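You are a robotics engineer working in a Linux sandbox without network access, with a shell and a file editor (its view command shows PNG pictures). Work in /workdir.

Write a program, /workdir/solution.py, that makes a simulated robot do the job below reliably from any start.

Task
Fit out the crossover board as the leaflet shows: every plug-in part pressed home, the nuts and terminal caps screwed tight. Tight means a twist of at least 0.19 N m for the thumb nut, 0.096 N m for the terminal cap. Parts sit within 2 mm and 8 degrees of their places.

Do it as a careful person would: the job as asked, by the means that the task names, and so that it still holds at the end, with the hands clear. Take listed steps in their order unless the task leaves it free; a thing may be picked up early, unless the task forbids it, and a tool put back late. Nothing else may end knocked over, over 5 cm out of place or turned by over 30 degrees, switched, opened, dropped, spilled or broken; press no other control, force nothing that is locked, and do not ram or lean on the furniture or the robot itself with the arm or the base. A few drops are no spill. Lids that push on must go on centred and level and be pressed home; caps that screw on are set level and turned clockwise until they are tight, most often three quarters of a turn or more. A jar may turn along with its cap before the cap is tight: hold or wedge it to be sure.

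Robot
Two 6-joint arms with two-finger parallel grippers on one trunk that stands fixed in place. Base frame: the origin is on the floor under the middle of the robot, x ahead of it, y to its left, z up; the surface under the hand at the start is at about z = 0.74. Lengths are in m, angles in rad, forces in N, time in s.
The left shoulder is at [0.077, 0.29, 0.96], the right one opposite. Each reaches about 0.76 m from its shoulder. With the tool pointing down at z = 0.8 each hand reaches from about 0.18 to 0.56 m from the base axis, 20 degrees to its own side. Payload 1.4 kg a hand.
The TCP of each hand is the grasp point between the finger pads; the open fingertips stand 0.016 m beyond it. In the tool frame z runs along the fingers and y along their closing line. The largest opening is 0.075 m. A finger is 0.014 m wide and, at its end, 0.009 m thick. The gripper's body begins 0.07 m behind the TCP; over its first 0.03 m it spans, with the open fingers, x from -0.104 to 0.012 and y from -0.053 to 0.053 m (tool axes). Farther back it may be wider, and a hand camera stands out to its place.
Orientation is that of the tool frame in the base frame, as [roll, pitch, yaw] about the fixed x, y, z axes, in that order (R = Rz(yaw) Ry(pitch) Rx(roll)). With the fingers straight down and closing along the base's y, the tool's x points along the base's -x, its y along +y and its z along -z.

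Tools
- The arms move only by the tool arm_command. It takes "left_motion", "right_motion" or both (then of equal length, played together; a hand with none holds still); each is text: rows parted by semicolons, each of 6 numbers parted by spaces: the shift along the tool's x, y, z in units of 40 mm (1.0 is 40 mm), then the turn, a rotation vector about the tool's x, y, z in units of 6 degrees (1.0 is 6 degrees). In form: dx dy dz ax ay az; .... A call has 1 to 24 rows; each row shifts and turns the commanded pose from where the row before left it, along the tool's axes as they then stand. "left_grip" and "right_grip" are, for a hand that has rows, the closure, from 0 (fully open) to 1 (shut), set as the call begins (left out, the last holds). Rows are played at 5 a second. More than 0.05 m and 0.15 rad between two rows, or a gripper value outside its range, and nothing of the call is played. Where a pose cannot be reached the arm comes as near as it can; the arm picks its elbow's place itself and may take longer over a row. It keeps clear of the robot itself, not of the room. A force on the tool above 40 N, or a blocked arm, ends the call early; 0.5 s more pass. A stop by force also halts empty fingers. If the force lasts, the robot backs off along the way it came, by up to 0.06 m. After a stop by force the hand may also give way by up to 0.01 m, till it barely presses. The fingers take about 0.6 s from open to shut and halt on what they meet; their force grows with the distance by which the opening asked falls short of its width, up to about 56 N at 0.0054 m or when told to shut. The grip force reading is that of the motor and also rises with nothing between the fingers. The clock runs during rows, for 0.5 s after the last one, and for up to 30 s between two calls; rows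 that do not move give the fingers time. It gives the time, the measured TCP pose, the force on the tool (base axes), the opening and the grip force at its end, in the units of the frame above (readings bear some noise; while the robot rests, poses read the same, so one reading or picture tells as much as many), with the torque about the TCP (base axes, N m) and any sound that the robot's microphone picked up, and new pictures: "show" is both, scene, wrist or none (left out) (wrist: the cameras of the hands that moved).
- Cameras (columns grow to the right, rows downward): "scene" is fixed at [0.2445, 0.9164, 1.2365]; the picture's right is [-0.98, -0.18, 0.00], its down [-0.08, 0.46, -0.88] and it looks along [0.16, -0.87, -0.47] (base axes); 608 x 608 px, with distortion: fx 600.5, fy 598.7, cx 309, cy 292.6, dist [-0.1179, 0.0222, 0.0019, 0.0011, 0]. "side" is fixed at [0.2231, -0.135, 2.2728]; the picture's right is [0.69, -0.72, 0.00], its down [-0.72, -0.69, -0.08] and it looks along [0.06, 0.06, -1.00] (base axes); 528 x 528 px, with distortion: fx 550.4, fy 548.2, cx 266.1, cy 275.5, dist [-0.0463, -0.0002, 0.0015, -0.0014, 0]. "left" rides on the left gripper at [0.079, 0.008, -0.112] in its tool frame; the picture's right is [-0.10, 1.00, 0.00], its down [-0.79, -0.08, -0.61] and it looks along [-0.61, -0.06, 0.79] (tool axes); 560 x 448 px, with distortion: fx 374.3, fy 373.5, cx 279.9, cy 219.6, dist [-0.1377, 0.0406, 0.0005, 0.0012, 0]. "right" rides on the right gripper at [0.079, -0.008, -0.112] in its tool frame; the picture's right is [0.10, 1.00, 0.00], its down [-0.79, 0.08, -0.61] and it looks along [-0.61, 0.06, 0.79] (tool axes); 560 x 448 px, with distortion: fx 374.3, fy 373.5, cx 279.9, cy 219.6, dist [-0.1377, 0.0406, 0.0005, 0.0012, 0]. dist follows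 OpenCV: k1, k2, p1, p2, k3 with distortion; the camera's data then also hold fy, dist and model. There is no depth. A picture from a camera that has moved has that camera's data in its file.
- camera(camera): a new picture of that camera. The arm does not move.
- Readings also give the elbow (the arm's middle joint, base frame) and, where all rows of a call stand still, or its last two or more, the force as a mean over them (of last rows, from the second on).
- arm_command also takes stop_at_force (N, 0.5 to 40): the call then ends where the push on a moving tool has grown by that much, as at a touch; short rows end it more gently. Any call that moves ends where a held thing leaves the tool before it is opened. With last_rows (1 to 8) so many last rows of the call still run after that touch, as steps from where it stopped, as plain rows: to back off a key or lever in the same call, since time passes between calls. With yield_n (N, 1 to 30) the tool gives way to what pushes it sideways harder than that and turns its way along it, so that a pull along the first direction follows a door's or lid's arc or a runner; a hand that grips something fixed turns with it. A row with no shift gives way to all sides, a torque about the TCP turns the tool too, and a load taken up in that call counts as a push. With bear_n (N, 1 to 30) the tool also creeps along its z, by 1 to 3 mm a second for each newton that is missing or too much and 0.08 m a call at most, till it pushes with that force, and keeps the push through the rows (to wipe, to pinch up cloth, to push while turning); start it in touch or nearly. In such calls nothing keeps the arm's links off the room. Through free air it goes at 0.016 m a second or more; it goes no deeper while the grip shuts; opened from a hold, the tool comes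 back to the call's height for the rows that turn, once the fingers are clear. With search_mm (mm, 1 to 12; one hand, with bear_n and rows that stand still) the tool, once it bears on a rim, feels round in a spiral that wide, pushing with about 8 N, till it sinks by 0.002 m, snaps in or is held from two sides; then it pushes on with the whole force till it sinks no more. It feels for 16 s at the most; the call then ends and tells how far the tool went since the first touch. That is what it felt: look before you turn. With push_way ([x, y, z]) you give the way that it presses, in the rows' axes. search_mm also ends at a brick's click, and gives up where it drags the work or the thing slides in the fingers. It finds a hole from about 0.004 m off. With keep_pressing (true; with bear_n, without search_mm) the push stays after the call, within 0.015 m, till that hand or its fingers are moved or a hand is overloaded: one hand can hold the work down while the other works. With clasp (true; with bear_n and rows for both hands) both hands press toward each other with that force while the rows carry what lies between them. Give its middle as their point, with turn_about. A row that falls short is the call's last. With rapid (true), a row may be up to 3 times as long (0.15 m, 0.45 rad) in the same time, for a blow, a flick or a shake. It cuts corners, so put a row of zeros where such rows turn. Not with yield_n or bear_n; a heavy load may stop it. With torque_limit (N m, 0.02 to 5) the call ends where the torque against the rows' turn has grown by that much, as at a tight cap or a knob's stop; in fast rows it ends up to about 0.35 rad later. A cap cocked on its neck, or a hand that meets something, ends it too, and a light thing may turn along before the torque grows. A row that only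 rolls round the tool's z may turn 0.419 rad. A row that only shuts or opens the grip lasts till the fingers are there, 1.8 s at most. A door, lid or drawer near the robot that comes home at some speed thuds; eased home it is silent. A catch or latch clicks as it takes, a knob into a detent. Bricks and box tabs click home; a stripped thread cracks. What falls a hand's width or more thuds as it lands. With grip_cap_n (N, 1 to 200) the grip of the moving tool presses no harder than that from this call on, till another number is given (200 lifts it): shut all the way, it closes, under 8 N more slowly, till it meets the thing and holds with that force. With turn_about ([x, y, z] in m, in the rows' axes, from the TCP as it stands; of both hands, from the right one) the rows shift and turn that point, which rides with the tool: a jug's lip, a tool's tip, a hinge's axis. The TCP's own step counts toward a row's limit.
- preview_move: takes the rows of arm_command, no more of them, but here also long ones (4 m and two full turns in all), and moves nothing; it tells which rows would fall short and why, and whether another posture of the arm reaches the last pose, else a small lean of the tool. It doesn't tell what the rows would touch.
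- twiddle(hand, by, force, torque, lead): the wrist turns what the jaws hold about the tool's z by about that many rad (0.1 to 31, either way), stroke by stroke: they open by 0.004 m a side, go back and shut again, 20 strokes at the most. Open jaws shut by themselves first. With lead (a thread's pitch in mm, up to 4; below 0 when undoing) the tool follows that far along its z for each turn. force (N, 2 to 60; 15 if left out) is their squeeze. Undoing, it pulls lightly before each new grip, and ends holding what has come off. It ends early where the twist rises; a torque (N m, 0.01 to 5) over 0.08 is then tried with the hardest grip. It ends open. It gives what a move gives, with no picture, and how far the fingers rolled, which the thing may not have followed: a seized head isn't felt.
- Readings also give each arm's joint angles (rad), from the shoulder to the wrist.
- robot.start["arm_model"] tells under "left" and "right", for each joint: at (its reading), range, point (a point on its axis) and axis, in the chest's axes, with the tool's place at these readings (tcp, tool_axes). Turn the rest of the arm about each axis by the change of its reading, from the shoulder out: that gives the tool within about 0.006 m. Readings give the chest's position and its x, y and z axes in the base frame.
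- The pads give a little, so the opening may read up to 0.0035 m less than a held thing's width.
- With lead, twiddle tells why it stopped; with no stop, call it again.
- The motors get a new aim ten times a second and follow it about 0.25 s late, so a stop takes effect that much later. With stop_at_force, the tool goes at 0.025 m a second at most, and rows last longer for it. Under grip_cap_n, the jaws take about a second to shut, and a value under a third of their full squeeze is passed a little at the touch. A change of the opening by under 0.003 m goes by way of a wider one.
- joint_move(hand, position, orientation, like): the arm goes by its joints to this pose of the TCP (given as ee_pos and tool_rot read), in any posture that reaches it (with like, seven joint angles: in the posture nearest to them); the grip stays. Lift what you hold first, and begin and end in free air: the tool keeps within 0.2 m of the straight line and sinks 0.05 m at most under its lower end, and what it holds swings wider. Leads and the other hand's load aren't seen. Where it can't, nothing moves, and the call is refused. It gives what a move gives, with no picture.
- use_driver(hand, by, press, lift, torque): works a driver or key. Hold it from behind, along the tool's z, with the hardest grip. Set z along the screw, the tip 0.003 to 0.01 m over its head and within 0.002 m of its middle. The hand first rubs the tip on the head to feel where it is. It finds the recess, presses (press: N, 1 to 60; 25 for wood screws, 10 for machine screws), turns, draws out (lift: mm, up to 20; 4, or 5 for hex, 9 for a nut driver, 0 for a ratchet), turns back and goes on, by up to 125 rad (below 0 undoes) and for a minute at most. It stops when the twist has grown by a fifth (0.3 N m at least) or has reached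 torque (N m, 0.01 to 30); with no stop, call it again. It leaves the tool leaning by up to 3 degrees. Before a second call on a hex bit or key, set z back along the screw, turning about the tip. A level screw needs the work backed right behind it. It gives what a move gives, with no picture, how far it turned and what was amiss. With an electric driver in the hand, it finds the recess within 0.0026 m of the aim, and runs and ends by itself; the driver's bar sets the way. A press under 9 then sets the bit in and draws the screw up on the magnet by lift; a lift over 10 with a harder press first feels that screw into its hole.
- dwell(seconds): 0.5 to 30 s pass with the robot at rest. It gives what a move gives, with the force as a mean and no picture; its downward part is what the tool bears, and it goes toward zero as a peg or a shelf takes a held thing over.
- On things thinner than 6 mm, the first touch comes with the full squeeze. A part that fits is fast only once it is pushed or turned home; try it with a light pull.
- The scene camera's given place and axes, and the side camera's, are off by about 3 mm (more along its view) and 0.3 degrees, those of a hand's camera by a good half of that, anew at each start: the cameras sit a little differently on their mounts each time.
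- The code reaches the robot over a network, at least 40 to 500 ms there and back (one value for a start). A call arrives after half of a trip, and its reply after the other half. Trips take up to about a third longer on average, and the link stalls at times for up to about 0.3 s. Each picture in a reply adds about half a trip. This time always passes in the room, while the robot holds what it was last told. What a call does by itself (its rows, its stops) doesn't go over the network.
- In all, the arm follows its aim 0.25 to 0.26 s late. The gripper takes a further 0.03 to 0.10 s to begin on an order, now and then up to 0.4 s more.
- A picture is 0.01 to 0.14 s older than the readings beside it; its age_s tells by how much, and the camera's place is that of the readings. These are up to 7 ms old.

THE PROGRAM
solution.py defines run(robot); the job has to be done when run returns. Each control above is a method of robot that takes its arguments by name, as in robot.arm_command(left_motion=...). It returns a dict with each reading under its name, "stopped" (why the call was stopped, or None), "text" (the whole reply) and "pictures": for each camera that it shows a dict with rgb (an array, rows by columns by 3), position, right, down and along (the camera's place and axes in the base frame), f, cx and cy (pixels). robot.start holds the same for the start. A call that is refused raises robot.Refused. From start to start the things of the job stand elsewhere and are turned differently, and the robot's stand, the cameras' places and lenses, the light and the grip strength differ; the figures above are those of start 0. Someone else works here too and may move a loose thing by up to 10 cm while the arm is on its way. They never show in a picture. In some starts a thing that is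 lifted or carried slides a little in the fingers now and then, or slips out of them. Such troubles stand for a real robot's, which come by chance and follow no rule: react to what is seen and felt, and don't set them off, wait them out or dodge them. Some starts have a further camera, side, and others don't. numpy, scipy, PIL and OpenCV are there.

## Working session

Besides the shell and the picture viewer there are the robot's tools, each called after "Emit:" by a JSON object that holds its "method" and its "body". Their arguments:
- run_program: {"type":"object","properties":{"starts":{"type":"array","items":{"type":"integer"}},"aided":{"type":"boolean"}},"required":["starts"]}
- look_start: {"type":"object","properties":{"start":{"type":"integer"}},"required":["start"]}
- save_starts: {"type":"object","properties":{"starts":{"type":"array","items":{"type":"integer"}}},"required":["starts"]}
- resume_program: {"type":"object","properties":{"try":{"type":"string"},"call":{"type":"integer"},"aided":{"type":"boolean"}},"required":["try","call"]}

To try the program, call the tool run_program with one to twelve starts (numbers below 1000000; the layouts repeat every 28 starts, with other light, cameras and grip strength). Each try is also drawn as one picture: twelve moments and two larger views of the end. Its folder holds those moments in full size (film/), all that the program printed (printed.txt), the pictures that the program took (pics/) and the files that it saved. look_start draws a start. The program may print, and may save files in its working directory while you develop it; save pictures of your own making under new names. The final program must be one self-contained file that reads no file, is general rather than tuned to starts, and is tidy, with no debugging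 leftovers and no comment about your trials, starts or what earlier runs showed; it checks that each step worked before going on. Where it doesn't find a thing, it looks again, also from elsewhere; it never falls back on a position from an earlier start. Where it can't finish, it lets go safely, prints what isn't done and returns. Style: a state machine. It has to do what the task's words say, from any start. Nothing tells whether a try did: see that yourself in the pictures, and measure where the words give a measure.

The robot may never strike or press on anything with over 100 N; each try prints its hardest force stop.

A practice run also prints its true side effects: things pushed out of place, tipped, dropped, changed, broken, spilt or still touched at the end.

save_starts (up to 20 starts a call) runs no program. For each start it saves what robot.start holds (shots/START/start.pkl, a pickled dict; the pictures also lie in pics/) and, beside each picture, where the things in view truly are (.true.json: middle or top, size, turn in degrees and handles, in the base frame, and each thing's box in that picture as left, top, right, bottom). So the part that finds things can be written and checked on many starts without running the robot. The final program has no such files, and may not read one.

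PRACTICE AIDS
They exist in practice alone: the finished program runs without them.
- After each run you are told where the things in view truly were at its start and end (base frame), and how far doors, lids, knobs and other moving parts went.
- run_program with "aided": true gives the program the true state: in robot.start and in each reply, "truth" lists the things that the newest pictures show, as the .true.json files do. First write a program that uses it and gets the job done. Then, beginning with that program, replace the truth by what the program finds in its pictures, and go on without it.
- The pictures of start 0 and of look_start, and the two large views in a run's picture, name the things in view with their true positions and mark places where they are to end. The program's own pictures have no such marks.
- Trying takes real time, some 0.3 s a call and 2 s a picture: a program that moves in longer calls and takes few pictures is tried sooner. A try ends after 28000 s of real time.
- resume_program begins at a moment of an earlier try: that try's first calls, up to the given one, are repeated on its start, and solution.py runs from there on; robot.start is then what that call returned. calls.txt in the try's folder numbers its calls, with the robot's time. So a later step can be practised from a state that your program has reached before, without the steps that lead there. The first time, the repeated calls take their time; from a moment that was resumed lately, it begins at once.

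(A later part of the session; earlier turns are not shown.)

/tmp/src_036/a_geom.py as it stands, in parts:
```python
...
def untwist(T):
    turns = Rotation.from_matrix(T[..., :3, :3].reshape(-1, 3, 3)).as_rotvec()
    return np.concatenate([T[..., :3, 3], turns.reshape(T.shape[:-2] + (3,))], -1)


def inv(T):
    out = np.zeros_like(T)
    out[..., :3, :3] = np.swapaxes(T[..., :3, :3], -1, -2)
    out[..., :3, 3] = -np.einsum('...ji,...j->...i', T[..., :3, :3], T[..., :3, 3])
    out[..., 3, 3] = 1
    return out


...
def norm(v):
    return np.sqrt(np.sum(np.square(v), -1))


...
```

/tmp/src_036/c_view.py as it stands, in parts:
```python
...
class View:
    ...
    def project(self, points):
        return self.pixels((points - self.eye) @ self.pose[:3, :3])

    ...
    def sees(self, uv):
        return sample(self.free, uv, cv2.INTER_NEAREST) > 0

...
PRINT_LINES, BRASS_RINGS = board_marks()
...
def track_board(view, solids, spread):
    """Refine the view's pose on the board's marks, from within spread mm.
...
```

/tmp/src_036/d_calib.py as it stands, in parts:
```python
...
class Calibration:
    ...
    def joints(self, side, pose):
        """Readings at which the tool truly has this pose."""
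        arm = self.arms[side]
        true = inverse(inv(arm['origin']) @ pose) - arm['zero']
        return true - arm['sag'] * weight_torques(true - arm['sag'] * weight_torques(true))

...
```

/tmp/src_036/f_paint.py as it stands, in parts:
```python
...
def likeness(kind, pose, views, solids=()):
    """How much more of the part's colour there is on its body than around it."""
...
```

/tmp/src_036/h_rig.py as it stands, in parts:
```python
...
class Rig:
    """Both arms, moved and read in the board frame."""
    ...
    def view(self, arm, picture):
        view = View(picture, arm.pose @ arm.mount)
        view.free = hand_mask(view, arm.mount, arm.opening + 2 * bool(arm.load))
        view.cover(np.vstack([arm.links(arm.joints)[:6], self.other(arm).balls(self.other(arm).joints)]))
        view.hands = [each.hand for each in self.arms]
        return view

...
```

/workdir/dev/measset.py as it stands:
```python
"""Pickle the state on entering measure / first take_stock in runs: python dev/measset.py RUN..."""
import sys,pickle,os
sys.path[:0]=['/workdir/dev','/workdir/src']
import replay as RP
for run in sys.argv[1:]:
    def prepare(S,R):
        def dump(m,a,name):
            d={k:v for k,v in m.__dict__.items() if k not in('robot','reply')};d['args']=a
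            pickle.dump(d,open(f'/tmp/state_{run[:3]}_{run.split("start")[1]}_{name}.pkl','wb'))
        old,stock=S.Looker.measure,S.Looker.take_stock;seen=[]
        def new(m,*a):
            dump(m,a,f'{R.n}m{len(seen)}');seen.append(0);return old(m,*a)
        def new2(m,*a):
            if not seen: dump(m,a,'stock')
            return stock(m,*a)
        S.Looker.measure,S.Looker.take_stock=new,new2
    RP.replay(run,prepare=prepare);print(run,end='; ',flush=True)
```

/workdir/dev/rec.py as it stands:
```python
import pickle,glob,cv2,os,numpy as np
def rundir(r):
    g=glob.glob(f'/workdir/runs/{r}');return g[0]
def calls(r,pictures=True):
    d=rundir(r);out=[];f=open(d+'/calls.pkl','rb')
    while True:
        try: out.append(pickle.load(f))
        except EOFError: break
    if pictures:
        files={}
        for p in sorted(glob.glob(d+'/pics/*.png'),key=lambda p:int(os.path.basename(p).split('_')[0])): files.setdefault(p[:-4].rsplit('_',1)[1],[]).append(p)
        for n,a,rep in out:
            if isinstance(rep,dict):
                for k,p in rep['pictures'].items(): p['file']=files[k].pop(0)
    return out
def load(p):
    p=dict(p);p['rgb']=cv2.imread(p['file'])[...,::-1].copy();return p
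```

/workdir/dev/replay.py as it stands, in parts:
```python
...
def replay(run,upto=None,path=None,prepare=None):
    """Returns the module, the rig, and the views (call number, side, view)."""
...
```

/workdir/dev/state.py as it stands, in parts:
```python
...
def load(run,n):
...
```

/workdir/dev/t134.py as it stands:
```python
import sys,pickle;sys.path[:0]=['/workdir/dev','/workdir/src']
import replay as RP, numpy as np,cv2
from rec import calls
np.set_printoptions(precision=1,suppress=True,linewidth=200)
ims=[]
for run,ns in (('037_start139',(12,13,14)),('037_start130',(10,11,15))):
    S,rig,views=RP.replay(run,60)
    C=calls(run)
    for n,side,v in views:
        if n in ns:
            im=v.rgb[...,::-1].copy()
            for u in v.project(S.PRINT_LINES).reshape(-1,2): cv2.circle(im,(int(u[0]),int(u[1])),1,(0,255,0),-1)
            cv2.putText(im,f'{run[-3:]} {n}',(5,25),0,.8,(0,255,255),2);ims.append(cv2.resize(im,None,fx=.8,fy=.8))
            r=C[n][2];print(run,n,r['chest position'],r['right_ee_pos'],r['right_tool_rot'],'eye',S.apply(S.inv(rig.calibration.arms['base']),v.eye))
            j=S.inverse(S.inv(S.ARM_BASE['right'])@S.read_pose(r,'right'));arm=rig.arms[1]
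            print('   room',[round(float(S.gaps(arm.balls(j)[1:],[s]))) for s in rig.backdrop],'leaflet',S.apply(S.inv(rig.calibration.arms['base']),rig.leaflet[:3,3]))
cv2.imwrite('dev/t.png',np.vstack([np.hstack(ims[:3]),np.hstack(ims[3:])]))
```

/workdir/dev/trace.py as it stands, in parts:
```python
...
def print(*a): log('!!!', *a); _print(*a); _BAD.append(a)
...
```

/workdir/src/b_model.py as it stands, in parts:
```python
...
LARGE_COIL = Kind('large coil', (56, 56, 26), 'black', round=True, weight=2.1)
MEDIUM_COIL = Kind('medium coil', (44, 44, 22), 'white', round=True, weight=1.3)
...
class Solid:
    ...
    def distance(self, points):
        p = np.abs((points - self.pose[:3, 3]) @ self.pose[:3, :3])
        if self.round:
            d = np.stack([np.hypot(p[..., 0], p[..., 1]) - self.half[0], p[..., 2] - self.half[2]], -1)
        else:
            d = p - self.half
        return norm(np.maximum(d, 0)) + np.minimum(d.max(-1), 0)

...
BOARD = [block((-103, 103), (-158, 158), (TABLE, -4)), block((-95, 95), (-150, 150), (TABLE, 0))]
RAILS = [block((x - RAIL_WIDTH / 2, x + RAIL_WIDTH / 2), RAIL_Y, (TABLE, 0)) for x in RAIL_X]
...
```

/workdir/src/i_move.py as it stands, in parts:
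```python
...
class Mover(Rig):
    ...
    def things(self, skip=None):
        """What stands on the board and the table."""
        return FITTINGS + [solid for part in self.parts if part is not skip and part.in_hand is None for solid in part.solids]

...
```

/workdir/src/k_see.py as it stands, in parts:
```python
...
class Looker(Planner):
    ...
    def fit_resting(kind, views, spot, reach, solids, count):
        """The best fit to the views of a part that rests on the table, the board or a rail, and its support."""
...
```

View /workdir/dev/t.png

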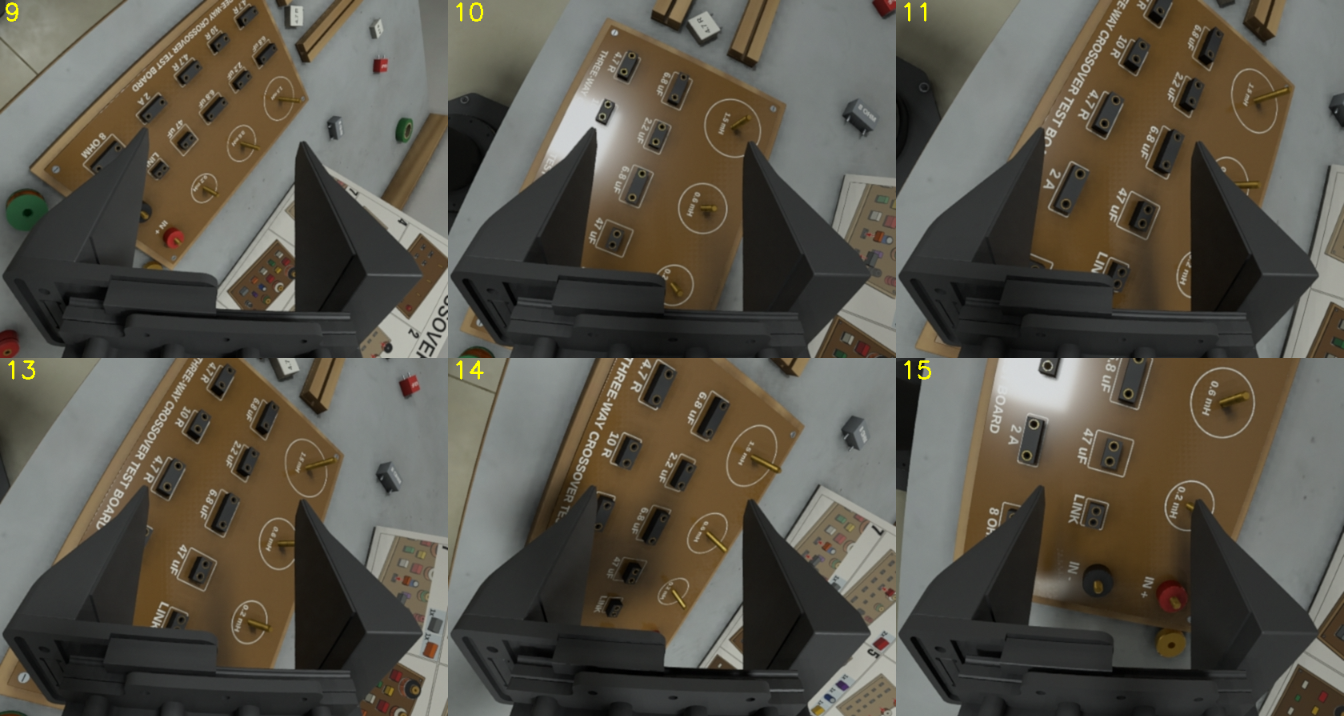

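```bash
cd /workdir; cat > dev/t135.py <<'E'
import pickle,glob,numpy as np
np.set_printoptions(precision=1,suppress=True,linewidth=200)
G=[]
for f in sorted(glob.glob('/tmp/cal_*.pkl')):
    g=pickle.load(open(f,'rb'))
    for x in g: x['run']=f[9:-4]
    G+=g
for x in sorted(G,key=lambda x:x['q'][2])[:40]: print(x['run'],x['n'],x['side'],x['ok'],x['tot'],'res',x.get('res',np.zeros(3))[:3],x['q']*57.3)
E
python dev/t135.py
cat > dev/t136.py <<'E'
import sys,pickle,io,contextlib;sys.path[:0]=['/workdir/dev','/workdir/src']
import replay as RP, numpy as np
np.set_printoptions(precision=1,suppress=True,linewidth=200)
for run in sys.argv[1:]:
    def prepare(S,R):
        old=S.Rig.learn
        def learn(m,arm,view,solids):
            n=view.sees(view.project(S.PRINT_LINES[:,2])).sum();first=view.pose
            o=old(m,arm,view,solids)
            if n>=14 and not o:
                w=S.track_board(view,solids,8)
                if w and w[2]>=20 or n>50: print(run,R.n,arm.side,n,w and (w[2],w[3],S.untwist(S.inv(first@S.PIVOT)@w[0]@S.PIVOT)[:3]),'q3 %.0f'%(arm.joints[2]*57.3),file=sys.stderr)
            return o
        S.Rig.learn=learn
    with contextlib.redirect_stdout(io.StringIO()): RP.replay(run,450,prepare=prepare)
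E
export OMP_NUM_THREADS=1 OPENBLAS_NUM_THREADS=1; (python dev/t136.py 037_start130 037_start122 037_start127 037_start129 037_start124 & python dev/t136.py 037_start139 037_start116 037_start125 037_start126 037_start131; wait) 2>&1 | sed 's/np.int64//g' | cut -c1-150
```

```text
036_start114 7 left True 61 res [-0.2 -0.2 -0.1] [-11.3  73.3  26.7  84.   30.4 -66.2]
037_start139 14 right False 66 res [0. 0. 0.] [ 19.3  72.4  30.1  82.6 -29.3  33.2]
036_start119 13 right True 55 res [ 0.1 -0.8  0.3] [37.4 67.  30.7 71.7 -1.  66.2]
037_start131 307 left True 15 res [ 1.6 -0.3 -0.5] [-35.4  72.7  30.9  74.  -20.8 112.2]
036_start119 14 right True 55 res [ 0.2 -0.1  0. ] [43.7 67.9 31.2 76.7 19.   1.4]
036_start117 7 left True 47 res [0.6 0.5 0.1] [-45.8  69.2  33.1  72.7 -15.4 -28.2]
037_start130 10 right True 52 res [-0.   0.6  0.6] [ 26.4  71.3  33.2  65.1 -44.3 103.6]
036_start122 13 right True 71 res [ 0.1 -0.3 -0.4] [ 45.7  67.3  33.4  76.8 -17.9  85. ]
036_start119 12 right True 73 res [-0.1 -0.2 -0.3] [ 27.7  65.5  33.5  75.2 -18.8  85.4]
037_start122 13 right True 71 res [ 0.2 -1.1 -0.4] [ 45.7  67.   33.8  76.6 -17.9  85.1]
036_start120 101 right True 11 res [ 0.4 -0.3  0.1] [ 24.5  69.5  35.   64.7   7.3 108.5]
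036_start117 6 left True 63 res [-0.3 -1.1  0.1] [ -43.7   65.9   35.8   74.5    0.7 -102. ]
037_start116 6 left True 69 res [-0.4  0.5  0.2] [-31.   64.7  36.   75.2  24.4 -58. ]
037_start129 7 left True 57 res [-0.8  0.5  0.3] [-19.4  70.   36.2  80.4  22.3 -52.2]
037_start139 13 right False 63 res [0. 0. 0.] [ 27.6  71.3  36.5  73.8 -27.1  73.7]
036_start115 227 right True 24 res [ 0.3 -1.  -0.6] [  45.2   67.2   37.2   71.4   22.1 -105.3]
036_start113 12 right True 63 res [ 0.9 -0.1 -0.1] [ 34.7  62.1  37.9  71.  -11.3   8.7]
036_start114 14 right True 52 res [-0.1 -0.2  0. ] [ 17.8  64.5  38.1  79.  -13.6  81.2]
036_start116 6 left True 69 res [-0.5 -0.2 -0.1] [-31.2  64.5  38.3  74.1  24.  -58.2]
037_start122 14 right True 49 res [-0.4 -0.4 -0.3] [ 34.2  70.2  39.3  83.3 -28.3  93.9]
036_start122 14 right True 47 res [-0.6  0.1  0.2] [ 34.1  70.2  39.6  83.4 -28.5  93.9]
036_start114 6 left True 54 res [ 0.  -0.   0.2] [-20.3  71.   40.7  69.   33.8 -80. ]
036_start120 102 right True 43 res [ 0.2 -0.4 -0.6] [ 27.7  58.9  41.2  78.8  -9.9 102.7]
037_start129 56 right True 25 res [ 0.  -0.1 -0.1] [-25.4  62.8  41.4  78.2 -41.5 105.3]
036_start117 5 left True 57 res [ 0.  -0.1 -0.3] [ -29.2   59.9   41.9   77.5   19.1 -105.1]
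037_start127 12 right True 66 res [-0.2 -0.4  0.1] [ 35.6  64.9  42.1  70.5 -18.3  66. ]
037_start127 14 right True 54 res [-0.1 -0.3 -0.1] [55.  59.4 42.5 78.8 18.5 47.9]
037_start130 6 left True 62 res [ 0.2 -0.1  0.2] [ -25.6   62.3   42.6   79.4   -5.  -100.4]
036_start113 13 right True 62 res [-0.1 -0.2 -0. ] [ 21.4  67.8  42.9  68.  -40.9  29.8]
037_start124 128 right True 21 res [-0.5 -0.3  0.3] [ 34.   65.4  43.4  65.8  12.9 -40.5]
036_start120 7 left True 60 res [ 0.1  0.1 -0.4] [-15.8  66.4  43.5  79.2  29.4 -68.4]
036_start120 94 right True 23 res [-0.4 -1.  -0.6] [ 32.3  64.   43.5  52.9   7.7 -51.4]
037_start131 306 left True 19 res [0.  0.5 0. ] [-33.8  63.2  43.6  64.   -6.6  61.2]
037_start123 225 left True 29 res [0.2 0.4 0.5] [-39.3  59.7  43.6  75.3 -13.2 -85.5]
037_start127 13 right True 55 res [ 0.6 -0.1 -0.2] [46.1 63.8 43.7 60.9 -6.  25.3]
037_start127 142 left False 9 res [0. 0. 0.] [-34.   67.2  44.   59.2  -8.6  93.1]
036_start120 104 right True 34 res [-0.4  0.2 -0.2] [ 10.5  56.4  44.7  67.  -28.1  90.2]
036_start115 226 right True 16 res [-0.  -0.5 -0.3] [  30.5   64.9   44.8   60.9   -5.8 -113.7]
037_start116 8 left True 55 res [ 0.5 -0.  -0.1] [-42.9  60.6  45.1  71.5  -6.7 -84.8]
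037_start130 5 left True 48 res [ 0.2 -0.1 -0.1] [-10.6  60.   45.2  80.4  14.3 -83.7]
037_start130 11 right 66 None q3 87
037_start130 14 right 79 ((79), 80, array([-4.36, -2.95, -0.06])) q3 77
037_start139 13 right 71 None q3 36
037_start130 15 right 50 ((75), 78, array([-5.58, -0.26,  6.7 ])) q3 58
037_start139 14 right 73 None q3 30
037_start130 152 right 50 ((55), 56, array([-4.4 , -2.11,  3.14])) q3 71
037_start130 210 right 55 ((53), 57, array([ 2.5 , -3.17,  0.02])) q3 60
037_start130 243 right 63 None q3 52
037_start122 51 right 73 None q3 134
037_start122 63 right 66 None q3 133
```

```bash
cd /workdir; sed -i 's/if n in ns:/if n in ns and side=="right" and (n,run) not in done and not done.add((n,run)):/; s/^ims=\[\]/ims=[];done=set()/' dev/t134.py; python dev/t134.py >/dev/null; grep -n "BEAM" src/*.py | head -3; python - <<'E'
import sys;sys.path[:0]=['/workdir/dev','/workdir/src']
from rec import calls
import numpy as np
for run,ns in (('037_start139',(12,13,14,15)),('037_start130',(10,11))):
    C=calls(run)
    for n in ns:
        a=C[n][1];r=C[n][2]
        print(run,n,C[n][0],r.get('clock'),r.get('right_joint angles'),[l for l in r['text'].splitlines() if not l.startswith(('left_','right_','chest','clock'))])
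        if 'right_motion' in a: print(np.array([[float(x) for x in row.split()] for row in a['right_motion'].split(';')]).round(2)[-8:])
E
```

```text
src/g_space.py:7:BEAM = block((-200, 170), (-445, 445), (790, 860))
src/i_move.py:62:        beam = Solid(self.calibration.arms['base'] @ BEAM.pose, BEAM.half)
src/j_grasp.py:194:        room[near] = np.minimum(*[gaps(place_balls(poses, balls[near]), [BEAM], 8.0) for poses in (true[near], read)])
037_start139 12 arm_command 24.2 [0.504, 0.97, 0.0, 0.955, 1.215, 1.223, 1.473] ["right joints allow a turn about the tool's z of: [0.524, -0.873]"]
[[ 0.22  0.09 -0.15  0.36 -0.17  0.59]
 [ 0.39  0.15 -0.5   0.54 -0.26  1.02]
 [ 0.2   0.01 -0.27  0.26 -0.16  0.51]
 [ 0.    0.   -0.    0.    0.    0.  ]]
037_start139 13 arm_command 25.7 [0.48, 1.244, 0.0, 0.635, 1.29, 1.098, 1.286] ["right joints allow a turn about the tool's z of: [0.698, -0.175]"]
[[-0.15  0.17  0.39  0.07  0.43 -0.4 ]
 [-0.21  0.23  0.51 -0.06  0.57 -0.7 ]
 [-0.13  0.07  0.26 -0.05  0.28 -0.35]
 [-0.    0.   -0.    0.    0.    0.  ]]
037_start139 14 arm_command 27.8 [0.337, 1.265, 0.0, 0.522, 1.443, 1.058, 0.579] ["right joints allow a turn about the tool's z of: [1.396, -0.175]"]
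[[-0.06 -0.09 -0.26  0.01  0.05 -0.54]
 [-0.23 -0.22 -0.26 -0.05  0.08 -1.06]
 [-0.21 -0.24 -0.27 -0.07  0.06 -1.07]
 [-0.18 -0.27 -0.27 -0.08  0.05 -1.07]
 [-0.15 -0.29 -0.28 -0.1   0.04 -1.06]
 [-0.06 -0.16 -0.14 -0.05  0.02 -0.53]
 [ 0.    0.    0.    0.    0.    0.  ]]
037_start139 15 arm_command 31.5 [-0.531, 0.01, 0.0, 1.751, 1.164, 1.513, -0.229] ["left joints allow a turn about the tool's z of: [1.222, -2.967]", "right joints allow a turn about the tool's z of: [2.443, -1.92]"]
[[ 0.15 -0.76 -0.57  0.32 -0.46 -0.04]
 [ 0.23 -0.77 -0.52  0.37 -0.43 -0.03]
 [ 0.32 -0.77 -0.47  0.42 -0.4  -0.02]
 [ 0.41 -0.76 -0.41  0.47 -0.35 -0.01]
 [ 0.5  -0.73 -0.36  0.52 -0.3  -0.  ]
 [ 0.59 -0.69 -0.3   0.57 -0.25  0.01]
 [ 0.33 -0.33 -0.12  0.3  -0.1   0.01]
 [ 0.    0.    0.    0.    0.    0.  ]]
037_start130 10 arm_command 19.2 [0.461, 1.246, 0.0, 0.576, 1.138, 0.796, 1.806] ["right joints allow a turn about the tool's z of: [0.175, -0.175]"]
[[-0.07  0.29  0.19  0.22  0.25  0.68]
 [-0.14  0.51  0.39  0.26  0.37  1.05]
 [-0.11  0.44  0.41  0.29  0.33  1.06]
 [-0.09  0.36  0.42  0.32  0.3   1.06]
 [-0.09  0.28  0.43  0.34  0.26  1.06]
 [-0.1   0.2   0.44  0.36  0.22  1.06]
 [-0.06  0.08  0.22  0.19  0.1   0.53]
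 [ 0.    0.   -0.    0.    0.    0.  ]]
037_start130 11 arm_command 20.9 [0.428, 0.918, 0.0, 1.511, 0.311, 0.82, 1.688] ["right joints allow a turn about the tool's z of: [0.349, -3.84]"]
[[-0.02  0.12 -0.13 -0.4   0.02 -0.53]
 [-0.49 -0.19  0.18 -0.71 -0.02 -0.89]
 [-0.38 -0.57  0.07 -0.69  0.   -0.9 ]
 [-0.12 -0.41 -0.04 -0.35 -0.01 -0.45]
 [ 0.    0.    0.    0.    0.    0.  ]]
```

View /workdir/dev/t.png

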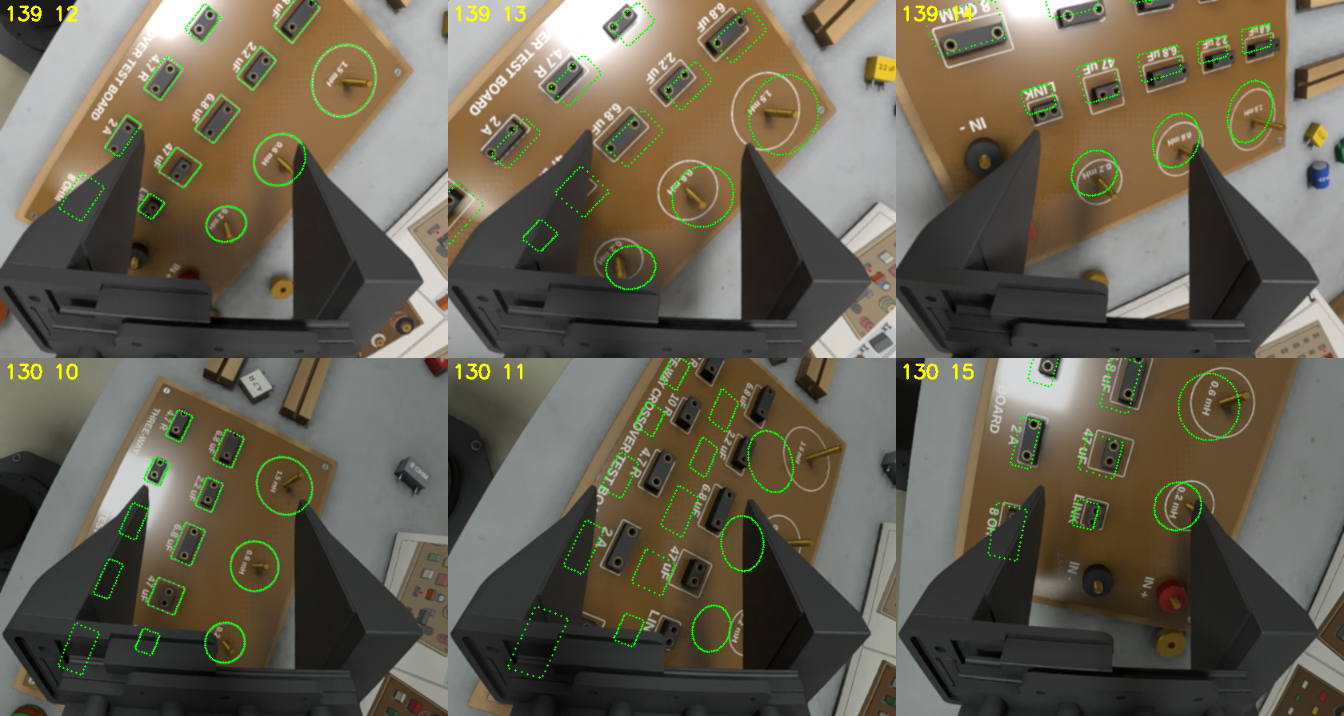

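```bash
cd /workdir; rm -rf /tmp/src_037; cp -r src /tmp/src_037; cat dev/ed.py; cat runs/037_start122/printed.txt | head -20; grep -n -E '^#|!!!' runs/037_start122/log.txt | awk '{print $1,$4,$5,$6,$7,$8,$9,$10}' | cut -d: -f2- | tr '\n' ';' | cut -c1-6000; echo; grep -n -B12 -A3 refused runs/037_start124/log.txt | cut -c1-200
```

```text
def sub(f,a,b,n=1):
    f='/workdir/'+(f if '/' in f else 'src/'+f)
    s=open(f).read(); assert s.count(a)==n,(f,a,s.count(a))
    open(f,'w').write(s.replace(a,b))
def between(f,a,b,new):
    f='/workdir/'+(f if '/' in f else 'src/'+f)
    s=open(f).read(); i=s.index(a); j=s.index(b,i+1) if b else len(s)
    open(f,'w').write(s[:i]+new+s[j:])
FIT: a move was stopped in row 15 (right hand): the held thing left the tool; the commanded pose is now the measured one
FIT: the cement resistor has moved in the fingers
#0 FIND_BOARD      ;#14 SURVEY      ;#48 LOCATE large coil    ;#50 PICK      ;#63 DECIDE      ;#63 FIT      ;#71 LOCATE medium coil    ;#73 PICK      ;#87 DECIDE      ;#87 FIT      ;!!! move was stopped in row 15 (right;#90 RECOVER      ;#91 SEARCH medium coil    ;#101 LOCATE medium coil    ;#104 SEARCH medium coil    ;#135 LOCATE medium coil    ;#139 SEARCH medium coil    ;#145 LOCATE medium coil    ;#149 SEARCH medium coil    ;#179 LOCATE medium coil    ;#183 SEARCH medium coil    ;#189 LOCATE medium coil    ;#193 SEARCH medium coil    ;#228 LOCATE medium coil    ;#231 SEARCH medium coil    ;#238 LOCATE medium coil    ;#242 SEARCH medium coil    ;#275 LOCATE small coil    ;#277 PICK      ;#288 DECIDE      ;#288 FIT      ;#297 LOCATE thumb nut    ;#300 PICK      ;#311 DECIDE      ;#311 FIT      ;#321 TIGHTEN thumb nut    ;#356 LOCATE thumb nut    ;#361 PICK      ;#370 DECIDE      ;#370 FIT      ;#379 TIGHTEN thumb nut    ;#424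 LOCATE red terminal cap   ;#430 PICK      ;#440 DECIDE      ;#440 FIT      ;#450 TIGHTEN red terminal cap   ;#474 LOCATE black terminal cap   ;#477 PICK      ;#488 DECIDE      ;#488 FIT      ;#499 TIGHTEN black terminal cap   ;#527 LOCATE film capacitor    ;#530 PICK      ;#539 DECIDE      ;#557 DECIDE      ;#557 FIT      ;#566 LOCATE film capacitor    ;#570 PICK      ;#581 DECIDE      ;#592 DECIDE      ;#592 FIT      ;#602 LOCATE box capacitor    ;#606 PICK      ;#617 DECIDE      ;#633 DECIDE      ;#633 FIT      ;#642 LOCATE can capacitor    ;#645 PICK      ;#658 EXAMINE      ;#664 DECIDE      ;#678 DECIDE      ;#678 EXAMINE      ;#683 DECIDE      ;#683 FIT      ;#691 LOCATE link plug    ;#696 PICK      ;#705 DECIDE      ;#717 DECIDE      ;#717 FIT      ;#727 LOCATE cement resistor    ;#731 SEARCH cement resistor    ;#739 LOCATE cement resistor    ;#742 SEARCH cement resistor    ;#772 LOCATE cement resistor    ;#778 SEARCH cement resistor    ;#784 LOCATE cement resistor    ;#787 PICK      ;#797 EXAMINE      ;#802 DECIDE      ;#817 DECIDE      ;#817 FIT      ;!!! cement resistor has moved in the fingers;#820 RECOVER      ;#821 EXAMINE      ;#823 DECIDE      ;#823 FIT      ;#831 LOCATE power resistor    ;#836 PICK      ;#846 DECIDE      ;#857 DECIDE      ;#857 FIT      ;#866 LOCATE cement resistor    ;#869 LOCATE cement resistor    ;#873 PICK      ;#881 SET_DOWN      ;#887 LOCATE cement resistor    ;#889 PICK      ;#899 DECIDE      ;#914 DECIDE      ;#914 FIT      ;#923 LOCATE tweeter fuse    ;#926 PICK      ;#933 DECIDE      ;#943 DECIDE      ;#943 FIT      ;#952 LOCATE load plug    ;#956 PICK      ;#969 DECIDE      ;#977 DECIDE      ;#977 FIT      ;#986 REVIEW      ;#994 LOCATE medium coil    ;#997 SEARCH medium coil    ;#1005 LOCATE medium coil    ;#1008 SEARCH medium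 coil    ;#1042 LOCATE medium coil    ;#1046 SEARCH medium coil    ;#1053 LOCATE medium coil    ;#1057 SEARCH medium coil    ;#1091 LOCATE medium coil    ;#1091 SEARCH medium coil    ;#1124 LOCATE medium coil    ;#1128 LOCATE thumb nut    ;#1130 PICK      ;#1139 DECIDE      ;#1139 FIT      ;#1149 TIGHTEN thumb nut    ;#1187 REVIEW      ;#1194 FINISH      ;

386-    refit #656 0.77 [-0.8, -1.9, 2.9, 0.4, -0.1, 0.0]
387-    took #662 left [16.0, 16.0] 14.6
388-    refit #663 0.79 [-1.8, 0.1, 0.7, -0.1, 0.9, -0.0]
389-      hold 0.42 MOVED UNSTEADY [-1.8, 0.1, 0.7, -0.1, 0.9, -0.0] TRUE [-0.8, 2.7, 0.9] yaw -0 tilt 90 vs 91
390-#663 t1869 cpu67 EXAMINE 
391-    refit #666 0.71 [0.1, 0.0, 0.2, -0.1, 0.2, -0.0]
392-      hold 0.7   [0.1, 0.0, 0.0, -0.0, 0.1, -0.0] TRUE [-0.5, 2.4, 1.5] yaw -1 tilt 83 vs 84
393-    refit #666 0.69 [-1.7, -0.2, -1.8, 0.0, 1.0, -0.1]
394-    refit #666 0.66 [1.5, 0.0, 0.2, -0.0, -0.4, -0.0]
395-      hold 0.43 MOVED UNSTEADY [1.5, 0.0, 0.2, -0.0, -0.4, -0.0] TRUE [-0.5, 0.8, 1.4] yaw -1 tilt 83 vs 85
396-      top [0.7, -1.0]
397-REFUSED arm_command row 3 steps farther than a row can; nothing moved
398:!!! EXAMINE: a move was refused: row 3 steps farther than a row can; nothing moved
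399-#666 t1875 cpu67 RECOVER 
400-#667 t1878 cpu67 EXAMINE 
401-    refit #670 0.77 [-0.1, 0.0, -0.6, 0.0, 0.1, 0.0]
```

```bash
cd /workdir; sed -n '/^#87 .*FIT/,/^#275/p' runs/037_start122/log.txt | grep -v -E 'short|top \[' | cut -c1-260; sed -n '/^#986/,/^#1130/p' runs/037_start122/log.txt | grep -E 'measure|stock' | cut -c1-260; cat src/f_paint.py
```

```text
#87 t196 cpu14 FIT 
    #90 [] stopped in row 15 (right hand): the held thing left the tool; the commanded pose is now the measured one
!!! FIT: a move was stopped in row 15 (right hand): the held thing left the tool; the commanded pose is now the measured one
#90 t207 cpu14 RECOVER 
#91 t208 cpu14 SEARCH medium coil
    stock 6 [('thumb ', [160.0, -43.0], 2.6), ('medium', [54.0, 21.0], 1.7)]
#101 t229 cpu16 LOCATE medium coil
    measure medium coil 2 False [53.8, 20.6, 11.4] up [0.0, -0.01, 1.0] score 0.7  oriented
    measure medium coil 3 False [53.8, 20.6, 11.4] up [0.0, -0.01, 1.0] score 0.7  oriented
#104 t238 cpu16 SEARCH medium coil
    stock 26 [('thumb ', [160.0, -42.0], 2.6), ('thumb ', [96.0, -239.0], 2.6), ('box ca', [140.0, 353.0], 2.5), ('film c', [-96.0, 304.0], 2.5), ('small ', [-61.0, -265.0], 2.5), ('film c', [-88.0, 229.0], 2.4), ('power ', [-52.0, 529.0], 2.3), ('link p', [-1
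#135 t313 cpu25 LOCATE medium coil
    measure medium coil 2 False [9.5, 165.9, 22.0] up [-1.0, -0.0, 0.0] score 0.6 rough oriented
    measure medium coil 3 False [9.5, 165.9, 22.0] up [-1.0, -0.0, 0.0] score 0.6 rough oriented
#139 t332 cpu26 SEARCH medium coil
    stock 6 [('tweete', [142.0, 185.0], 2.6), ('film c', [-96.0, 304.0], 2.5), ('film c', [-87.0, 229.0], 2.4), ('medium', [-113.0, 44.0], 1.6), ('cement', [55.0, 30.0], 2.0)]
#145 t346 cpu31 LOCATE medium coil
    measure medium coil 2 False [-112.5, 44.3, -5.0] up [-0.01, -0.0, 1.0] score 0.62 rough oriented
    measure medium coil 3 False [-112.5, 44.3, -5.0] up [-0.01, -0.0, 1.0] score 0.62 rough oriented
#149 t358 cpu31 SEARCH medium coil
    stock 26 [('thumb ', [160.0, -42.0], 2.5), ('box ca', [140.0, 352.0], 2.5), ('small ', [-61.0, -265.0], 2.5), ('film c', [-97.0, 303.0], 2.5), ('film c', [-88.0, 229.0], 2.4), ('thumb ', [95.0, -239.0], 2.4), ('link p', [-11.0, 467.0], 2.4), ('thumb ', [-2
#179 t433 cpu41 LOCATE medium coil
    measure medium coil 2 False [157.8, 239.4, 6.0] up [-1.0, 0.0, 0.0] score 0.28 rough oriented
    measure medium coil 3 False [157.8, 239.4, 6.0] up [-1.0, 0.0, 0.0] score 0.28 rough oriented
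#183 t450 cpu42 SEARCH medium coil
    stock 6 [('tweete', [141.0, 185.0], 2.0), ('box ca', [139.0, 354.0], 2.0), ('medium', [21.0, 175.0], 1.3), ('cement', [158.0, 243.0], 2.2)]
#189 t463 cpu45 LOCATE medium coil
    measure medium coil 2 False [21.2, 174.5, 6.2] up [-1.0, 0.0, 0.0] score 0.26 rough oriented
    measure medium coil 3 False [21.2, 174.5, 6.2] up [-1.0, 0.0, 0.0] score 0.26 rough oriented
#193 t475 cpu46 SEARCH medium coil
    stock 26 [('box ca', [141.0, 352.0], 2.6), ('thumb ', [160.0, -42.0], 2.6), ('small ', [-61.0, -264.0], 2.4), ('film c', [-97.0, 303.0], 2.4), ('film c', [-87.0, 229.0], 2.4), ('power ', [-53.0, 528.0], 2.4), ('can ca', [149.0, 448.0], 2.3), ('link p', [-1
#228 t551 cpu54 LOCATE medium coil
    measure medium coil 2 False [-90.3, -139.4, 22.2] up [-1.0, -0.0, 0.0] score 0.19 rough oriented
    measure medium coil 3 False [-90.3, -139.4, 22.2] up [-1.0, -0.0, 0.0] score 0.19 rough oriented
#231 t569 cpu55 SEARCH medium coil
    stock 5 [('thumb ', [-26.0, -195.0], 2.6), ('small ', [-62.0, -265.0], 2.3)]
#238 t582 cpu57 LOCATE medium coil
    measure medium coil 2 False [-141.7, 186.2, 6.1] up [-1.0, -0.0, 0.01] score 0.04 rough oriented
    measure medium coil 3 False [-141.7, 186.2, 6.1] up [-1.0, -0.0, 0.01] score 0.04 rough oriented
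#242 t592 cpu58 SEARCH medium coil
    stock 26 [('thumb ', [-27.0, -195.0], 2.6), ('thumb ', [95.0, -239.0], 2.6), ('thumb ', [159.0, -42.0], 2.5), ('small ', [-63.0, -265.0], 2.5), ('power ', [-54.0, 529.0], 2.4), ('link p', [-10.0, 468.0], 2.4), ('film c', [-97.0, 304.0], 2.4), ('can ca', [1
#275 t674 cpu67 LOCATE small coil
    measure medium coil 2 False [19.1, 172.1, 1.9] up [-1.0, -0.0, 0.01] score 0.89  oriented
    measure medium coil 3 False [19.1, 172.1, 1.9] up [-1.0, -0.0, 0.01] score 0.89  oriented
    stock 7 []
    measure medium coil 2 False [-142.2, 401.7, 5.6] up [-1.0, -0.0, 0.01] score -0.01 rough oriented
    measure medium coil 3 False [-142.2, 401.7, 5.6] up [-1.0, -0.0, 0.01] score -0.01 rough oriented
    stock 26 [('thumb ', [160.0, -42.0], 2.6), ('medium', [7.0, 142.0], 1.2)]
    measure medium coil 2 False [6.5, 141.9, 21.8] up [-1.0, 0.0, 0.01] score 0.24 rough oriented
    measure medium coil 3 False [6.5, 141.9, 21.8] up [-1.0, 0.0, 0.01] score 0.24 rough oriented
    stock 7 [('medium', [74.0, 138.0], 1.1)]
    measure medium coil 2 False [73.6, 137.6, 22.0] up [-1.0, -0.0, 0.0] score 0.1 rough oriented
    measure medium coil 3 False [73.6, 137.6, 22.0] up [-1.0, -0.0, 0.0] score 0.1 rough oriented
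    stock 26 [('thumb ', [160.0, -42.0], 2.6)]
    stock 26 [('thumb ', [160.0, -42.0], 2.5), ('medium', [54.0, 20.0], 2.4)]
    measure medium coil 2 True [54.4, 20.2, 10.5] up [0.01, -0.0, 1.0] score 1.56  oriented
    measure medium coil 3 True [54.2, 20.2, 10.7] up [-0.0, -0.0, 1.0] score 1.44  oriented
    measure thumb nut 2 True [160.3, -42.4, -9.5] up [0.0, -0.0, 1.0] score 1.66  oriented
from f_fit import *


# ------------------------------------------------- telling things by their colour

HUES = {'red': (1, 9, 0.4), 'orange': (21.5, 4.5, 0.55), 'brass': (39.5, 4, 0.5), 'yellow': (47, 5, 0.6),
        'green': (139, 20, 0.3), 'blue': (225, 12, 0.42), 'purple': (268, 16, 0.3)}
COLOURS = list(HUES) + ['white', 'grey', 'black']


def ramp(value, low, high):
    return np.clip((value - low) / (high - low), 0, 1)


@lru_cache(5)
def tones(view):
    """Pictures of hue, saturation and value (the table's is one), of neutrality, of detail and of the light around."""
    pixels = view.rgb[::5, ::5][view.free[::5, ::5] > 0].astype(np.float32)
    plain = pixels[(np.ptp(pixels, axis=1) < 0.2 * pixels.max(1)) & (pixels.max(1) > 80) & (pixels.max(1) < 252)]
    table = np.median(plain, 0) if len(plain) > 300 else np.float32([170] * 3)
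    hsv = cv2.cvtColor(cv2.GaussianBlur(view.rgb.astype(np.float32), (0, 0), 0.7) / table, cv2.COLOR_RGB2HSV)
    neutral = ramp(hsv[..., 1] * np.minimum(hsv[..., 2] / 0.4, 1), 0.24, 0.14)
    fine = np.log(hsv[..., 2] + 0.1)
    detail = np.abs(fine - cv2.GaussianBlur(fine, (0, 0), 2)) * cv2.erode(neutral * view.free, np.ones((5, 5)))
    around = np.where((view.free > 0) & (neutral > 0.5), 100 * hsv[..., 2], 95)[::4, ::4].clip(65, 255).astype(np.uint8)
    return hsv, neutral, cv2.GaussianBlur(detail, (0, 0), 2), cv2.medianBlur(around, 25)


def paint(view, points):
    """How much each of the points looks like each of the colours; in the lamp's glare brass looks yellow or white."""
    hsv, neutral, detail, around = tones(view)
    uv = view.project(points)
    hue, strength, value = np.moveaxis(sample(hsv, uv, cv2.INTER_NEAREST), -1, 0)
    relative = 100 * value / np.maximum(sample(around, uv / 4), 1)
    neutral, detail = sample(neutral, uv), sample(detail, uv)
    shares = [ramp(np.abs(wrap(hue - middle, 360)), 1.4 * width, 0.7 * width) * ramp(strength, least - 0.12, least)
              * ramp(value, 0.12, 0.25) for middle, width, least in HUES.values()]
    shares += [neutral * ramp(relative, 1.05, 1.22), neutral * ramp(detail, 0.008, 0.025) * ramp(value, 0.3, 0.5),
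               neutral * ramp(value, 0.65, 0.5) * ramp(relative, 0.8, 0.6)]
    red, _, blue = np.moveaxis(sample(view.rgb, uv), -1, 0)
    glare = ramp(red, 225, 245) * np.where(red - 40.0 > blue, (np.abs(hue - 50) < 16) * ramp(blue, 50, 80), 0.4 * (blue > 225))
    shares[COLOURS.index('brass')] = np.maximum(shares[COLOURS.index('brass')], glare)
    return np.stack(shares, -1)


def own_colour(kind, shares):
    """Of the shares of all colours, that which the part has; the colourless coils also show by the orange of their wire."""
    return shares[..., COLOURS.index(kind.colour)] + shares[..., COLOURS.index('orange')] * (kind in (LARGE_COIL, MEDIUM_COIL))


def colour_maps(views, grid, solids):
    """How much of each colour the views show at each point of the grid, and how well they show the point at all."""
    total, weights = np.zeros(grid.shape[:-1] + (len(COLOURS),), np.float32), np.zeros(grid.shape[:-1], np.float32)
    for view in views:
        way = view.eye - grid
        weight = ramp(way[..., 2] / norm(way), 0.55, 0.8) * ramp(norm(way), 520, 300) * view.sees(view.project(grid))
        for solid in solids:
            near = (weight > 0) & np.all(np.abs(grid - solid.centre)[..., :2] < solid.extent[:2] + 3 * solid.extent[2] + 12, -1)
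            weight[near] *= ~solid.hides(view.eye, grid[near], 2.5)
        seen = weight > 0
        if seen.any():
            total[seen] += weight[seen, None] * paint(view, grid[seen])
            weights += weight
    return total, weights


def colour_spots(kind, total, weights, grid, count):
    """The middles of the patches that have the part's colour and about its size, and how clear they are."""
    radius = kind.half[1:].mean() if kind.pitch else kind.half[0]
    amount, weight = (cv2.GaussianBlur(image, (0, 0), 0.5 * radius / (grid[1, 0, 0] - grid[0, 0, 0]))
                      for image in (own_colour(kind, total), weights))
    share, spots = amount / (weight + 0.15) * (weights > 0.05), []
    while share.max() > 0.25 and len(spots) < count:
        spots.append((grid.reshape(-1, 3)[np.argmax(share)], share.max()))
        share[norm(grid - spots[-1][0]) < 1.8 * radius] = 0
    return spots


def likeness(kind, pose, views, solids=()):
    """How much more of the part's colour there is on its body than around it."""
    corners = part_outline(kind, np.zeros(3))[0][:, 2]
    inside, outside = [], []
    for view in views:
        uv = view.project(apply(pose, corners))
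        if np.any(uv < -900):
            continue
        hull, middle = cv2.convexHull(uv.astype(np.float32))[:, 0], uv.mean(0)
        rim = (hull + np.linspace(0, 0.75, 4)[:, None, None] * (np.roll(hull, 1, 0) - hull)).reshape(-1, 2) - middle
        rings = ([0.3 * rim, 0.55 * rim, 0.8 * rim], [rim + 4 * view.scale(pose[:3, 3]) * unit(rim)])
        for shares, ring in zip((inside, outside), rings):
            points = view.eye + view.rays(middle + np.vstack(ring)) * (norm(view.eye - pose[:3, 3]) - 5)
            points = points[view.in_sight(points, solids)]
            shares += list(own_colour(kind, paint(view, points)))
    return np.sum(inside) / (len(inside) + 10) - 0.7 * np.sum(outside) / (len(outside) + 10)
```

```bash
cd /workdir; export OMP_NUM_THREADS=1 OPENBLAS_NUM_THREADS=1; (python dev/measset.py 037_start122 >/dev/null & python dev/measset.py 037_start130 037_start124 >/dev/null; wait); cat > dev/t137.py <<'E'
import sys;sys.path[:0]=['/workdir/dev','/workdir/src']
import state,glob,replay,cv2,re
from n_main import *
replay.Replay=lambda r:None
ims=[]
for f in sorted(glob.glob('/tmp/state_03[67]_*m*.pkl'),key=lambda f:[int(x) for x in re.findall(r'\d+',f)]):
    _,r,s,n=f[:-4].split('_');m=state.load(f'{r}_start{s}',n);part,views,lean=m.args
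    if part.kind not in (MEDIUM_COIL,LARGE_COIL): continue
    spot=part.pose[:3,3];solids=BOARD+RAILS+[x for x in m.things(part) if x.distance(spot)>2]
    pose,sup=m.fit_resting(part.kind,views,spot,12,solids,5);col=likeness(part.kind,pose,views,solids)
    if col<0.4 or sup<0.55 or abs(spot[0])<90 and abs(spot[1])<145: print(r,s,n,part.kind.name,len(views),f'{sup:.2f} {col:.2f}',pose[:3,3].round(0),flush=True)
    if r=='037' and s=='122' and norm(spot[:2]-[54,20])<5 and len(views)==3:
        for v in views:
            u=v.project(spot).astype(int);im=cv2.copyMakeBorder(v.rgb[...,::-1],100,100,100,100,0)[u[1]:u[1]+200,u[0]:u[0]+200];ims.append(cv2.resize(im,None,fx=2,fy=2))
cv2.imwrite('dev/t.png',np.vstack([np.hstack(ims[:3]),np.hstack(ims[3:6])]))
E
python dev/t137.py
```

```text
036 112 74m1 medium coil 2 0.51 0.44 [ 202. -247.   -6.]
036 112 76m2 medium coil 3 0.49 0.52 [ 202. -248.   -6.]
036 113 75m1 medium coil 2 0.35 0.28 [ 136. -373.    5.]
036 113 77m2 medium coil 3 0.24 0.20 [ 141. -374.   -5.]
036 114 77m2 medium coil 3 0.51 0.40 [  73. -259.   -4.]
036 117 64m1 large coil 2 0.15 -0.04 [ -37. -529.   14.]
036 117 65m2 large coil 3 0.11 -0.02 [ -16. -529.   14.]
036 119 53m0 large coil 2 0.78 0.36 [ -44. -260.   -2.]
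036 122 73m1 medium coil 2 0.47 0.75 [ -81. -452.   -4.]
036 122 75m2 medium coil 3 0.52 0.73 [ -82. -453.   -4.]
036 123 81m2 medium coil 2 0.47 0.52 [ -22. -429.   -5.]
036 123 82m3 medium coil 3 0.55 0.50 [ -22. -428.   -5.]
037 122 73m1 medium coil 2 0.74 0.35 [ -83. -452.   -4.]
037 122 103m2 medium coil 2 0.74 0.05 [54. 20. 10.]
037 122 104m3 medium coil 3 0.78 0.14 [54. 20. 10.]
037 122 137m4 medium coil 2 0.49 0.01 [ 17. 160.  23.]
037 122 139m5 medium coil 3 0.49 0.04 [ 17. 160.  24.]
037 122 147m6 medium coil 2 0.33 0.03 [-101.   53.   24.]
037 122 149m7 medium coil 3 0.44 0.01 [-100.   50.   25.]
037 122 182m8 medium coil 2 0.37 0.28 [156. 234.   6.]
037 122 183m9 medium coil 3 0.33 0.21 [168. 235.   4.]
037 122 192m10 medium coil 2 0.53 0.15 [ 10. 171.  24.]
037 122 193m11 medium coil 3 0.50 0.02 [ 20. 165.  21.]
037 122 230m12 medium coil 2 0.41 0.06 [ -83. -130.    5.]
037 122 231m13 medium coil 3 0.50 0.05 [ -78. -129.   -8.]
037 122 241m14 medium coil 2 0.21 -0.01 [-154.  177.    7.]
037 122 242m15 medium coil 3 0.22 0.05 [-133.  190.   -3.]
037 122 873m38 medium coil 3 0.47 0.42 [ 19. 172.   2.]
037 122 996m43 medium coil 2 0.46 0.00 [ 31. 180.   6.]
037 122 997m44 medium coil 3 0.43 -0.00 [ 31. 180.   7.]
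037 122 1007m45 medium coil 2 0.25 -0.02 [-143.  410.    5.]
037 122 1008m46 medium coil 3 0.20 0.07 [-142.  407.    6.]
037 122 1044m47 medium coil 2 0.49 0.15 [ -5. 133.  19.]
037 122 1046m48 medium coil 3 0.45 -0.03 [ 19. 137.  20.]
037 122 1056m49 medium coil 2 0.53 0.15 [ 76. 138.  20.]
037 122 1057m50 medium coil 3 0.49 -0.01 [ 86. 140.  10.]
037 122 1127m51 medium coil 2 0.84 0.71 [54. 20. 11.]
037 122 1128m52 medium coil 3 0.81 0.63 [54. 20. 11.]
037 124 51m0 large coil 2 0.80 0.15 [ -33. -244.   -4.]
037 124 52m1 large coil 3 0.77 0.34 [ -32. -244.   -4.]
037 124 100m4 medium coil 2 0.61 0.33 [ -66. -336.   -6.]
037 130 77m2 large coil 3 0.46 0.68 [-108. -266.   -5.]
037 130 114m3 medium coil 2 0.39 0.48 [136. 390.  11.]
037 130 115m4 medium coil 3 0.35 0.41 [137. 391.   7.]
037 130 125m5 medium coil 2 0.30 0.53 [127. 393.   7.]
037 130 126m6 medium coil 3 0.34 0.54 [125. 388.   5.]
037 130 164m7 medium coil 2 0.47 0.64 [ -34. -445.   -9.]
037 130 166m8 medium coil 3 0.54 0.70 [ -32. -445.   -3.]
```

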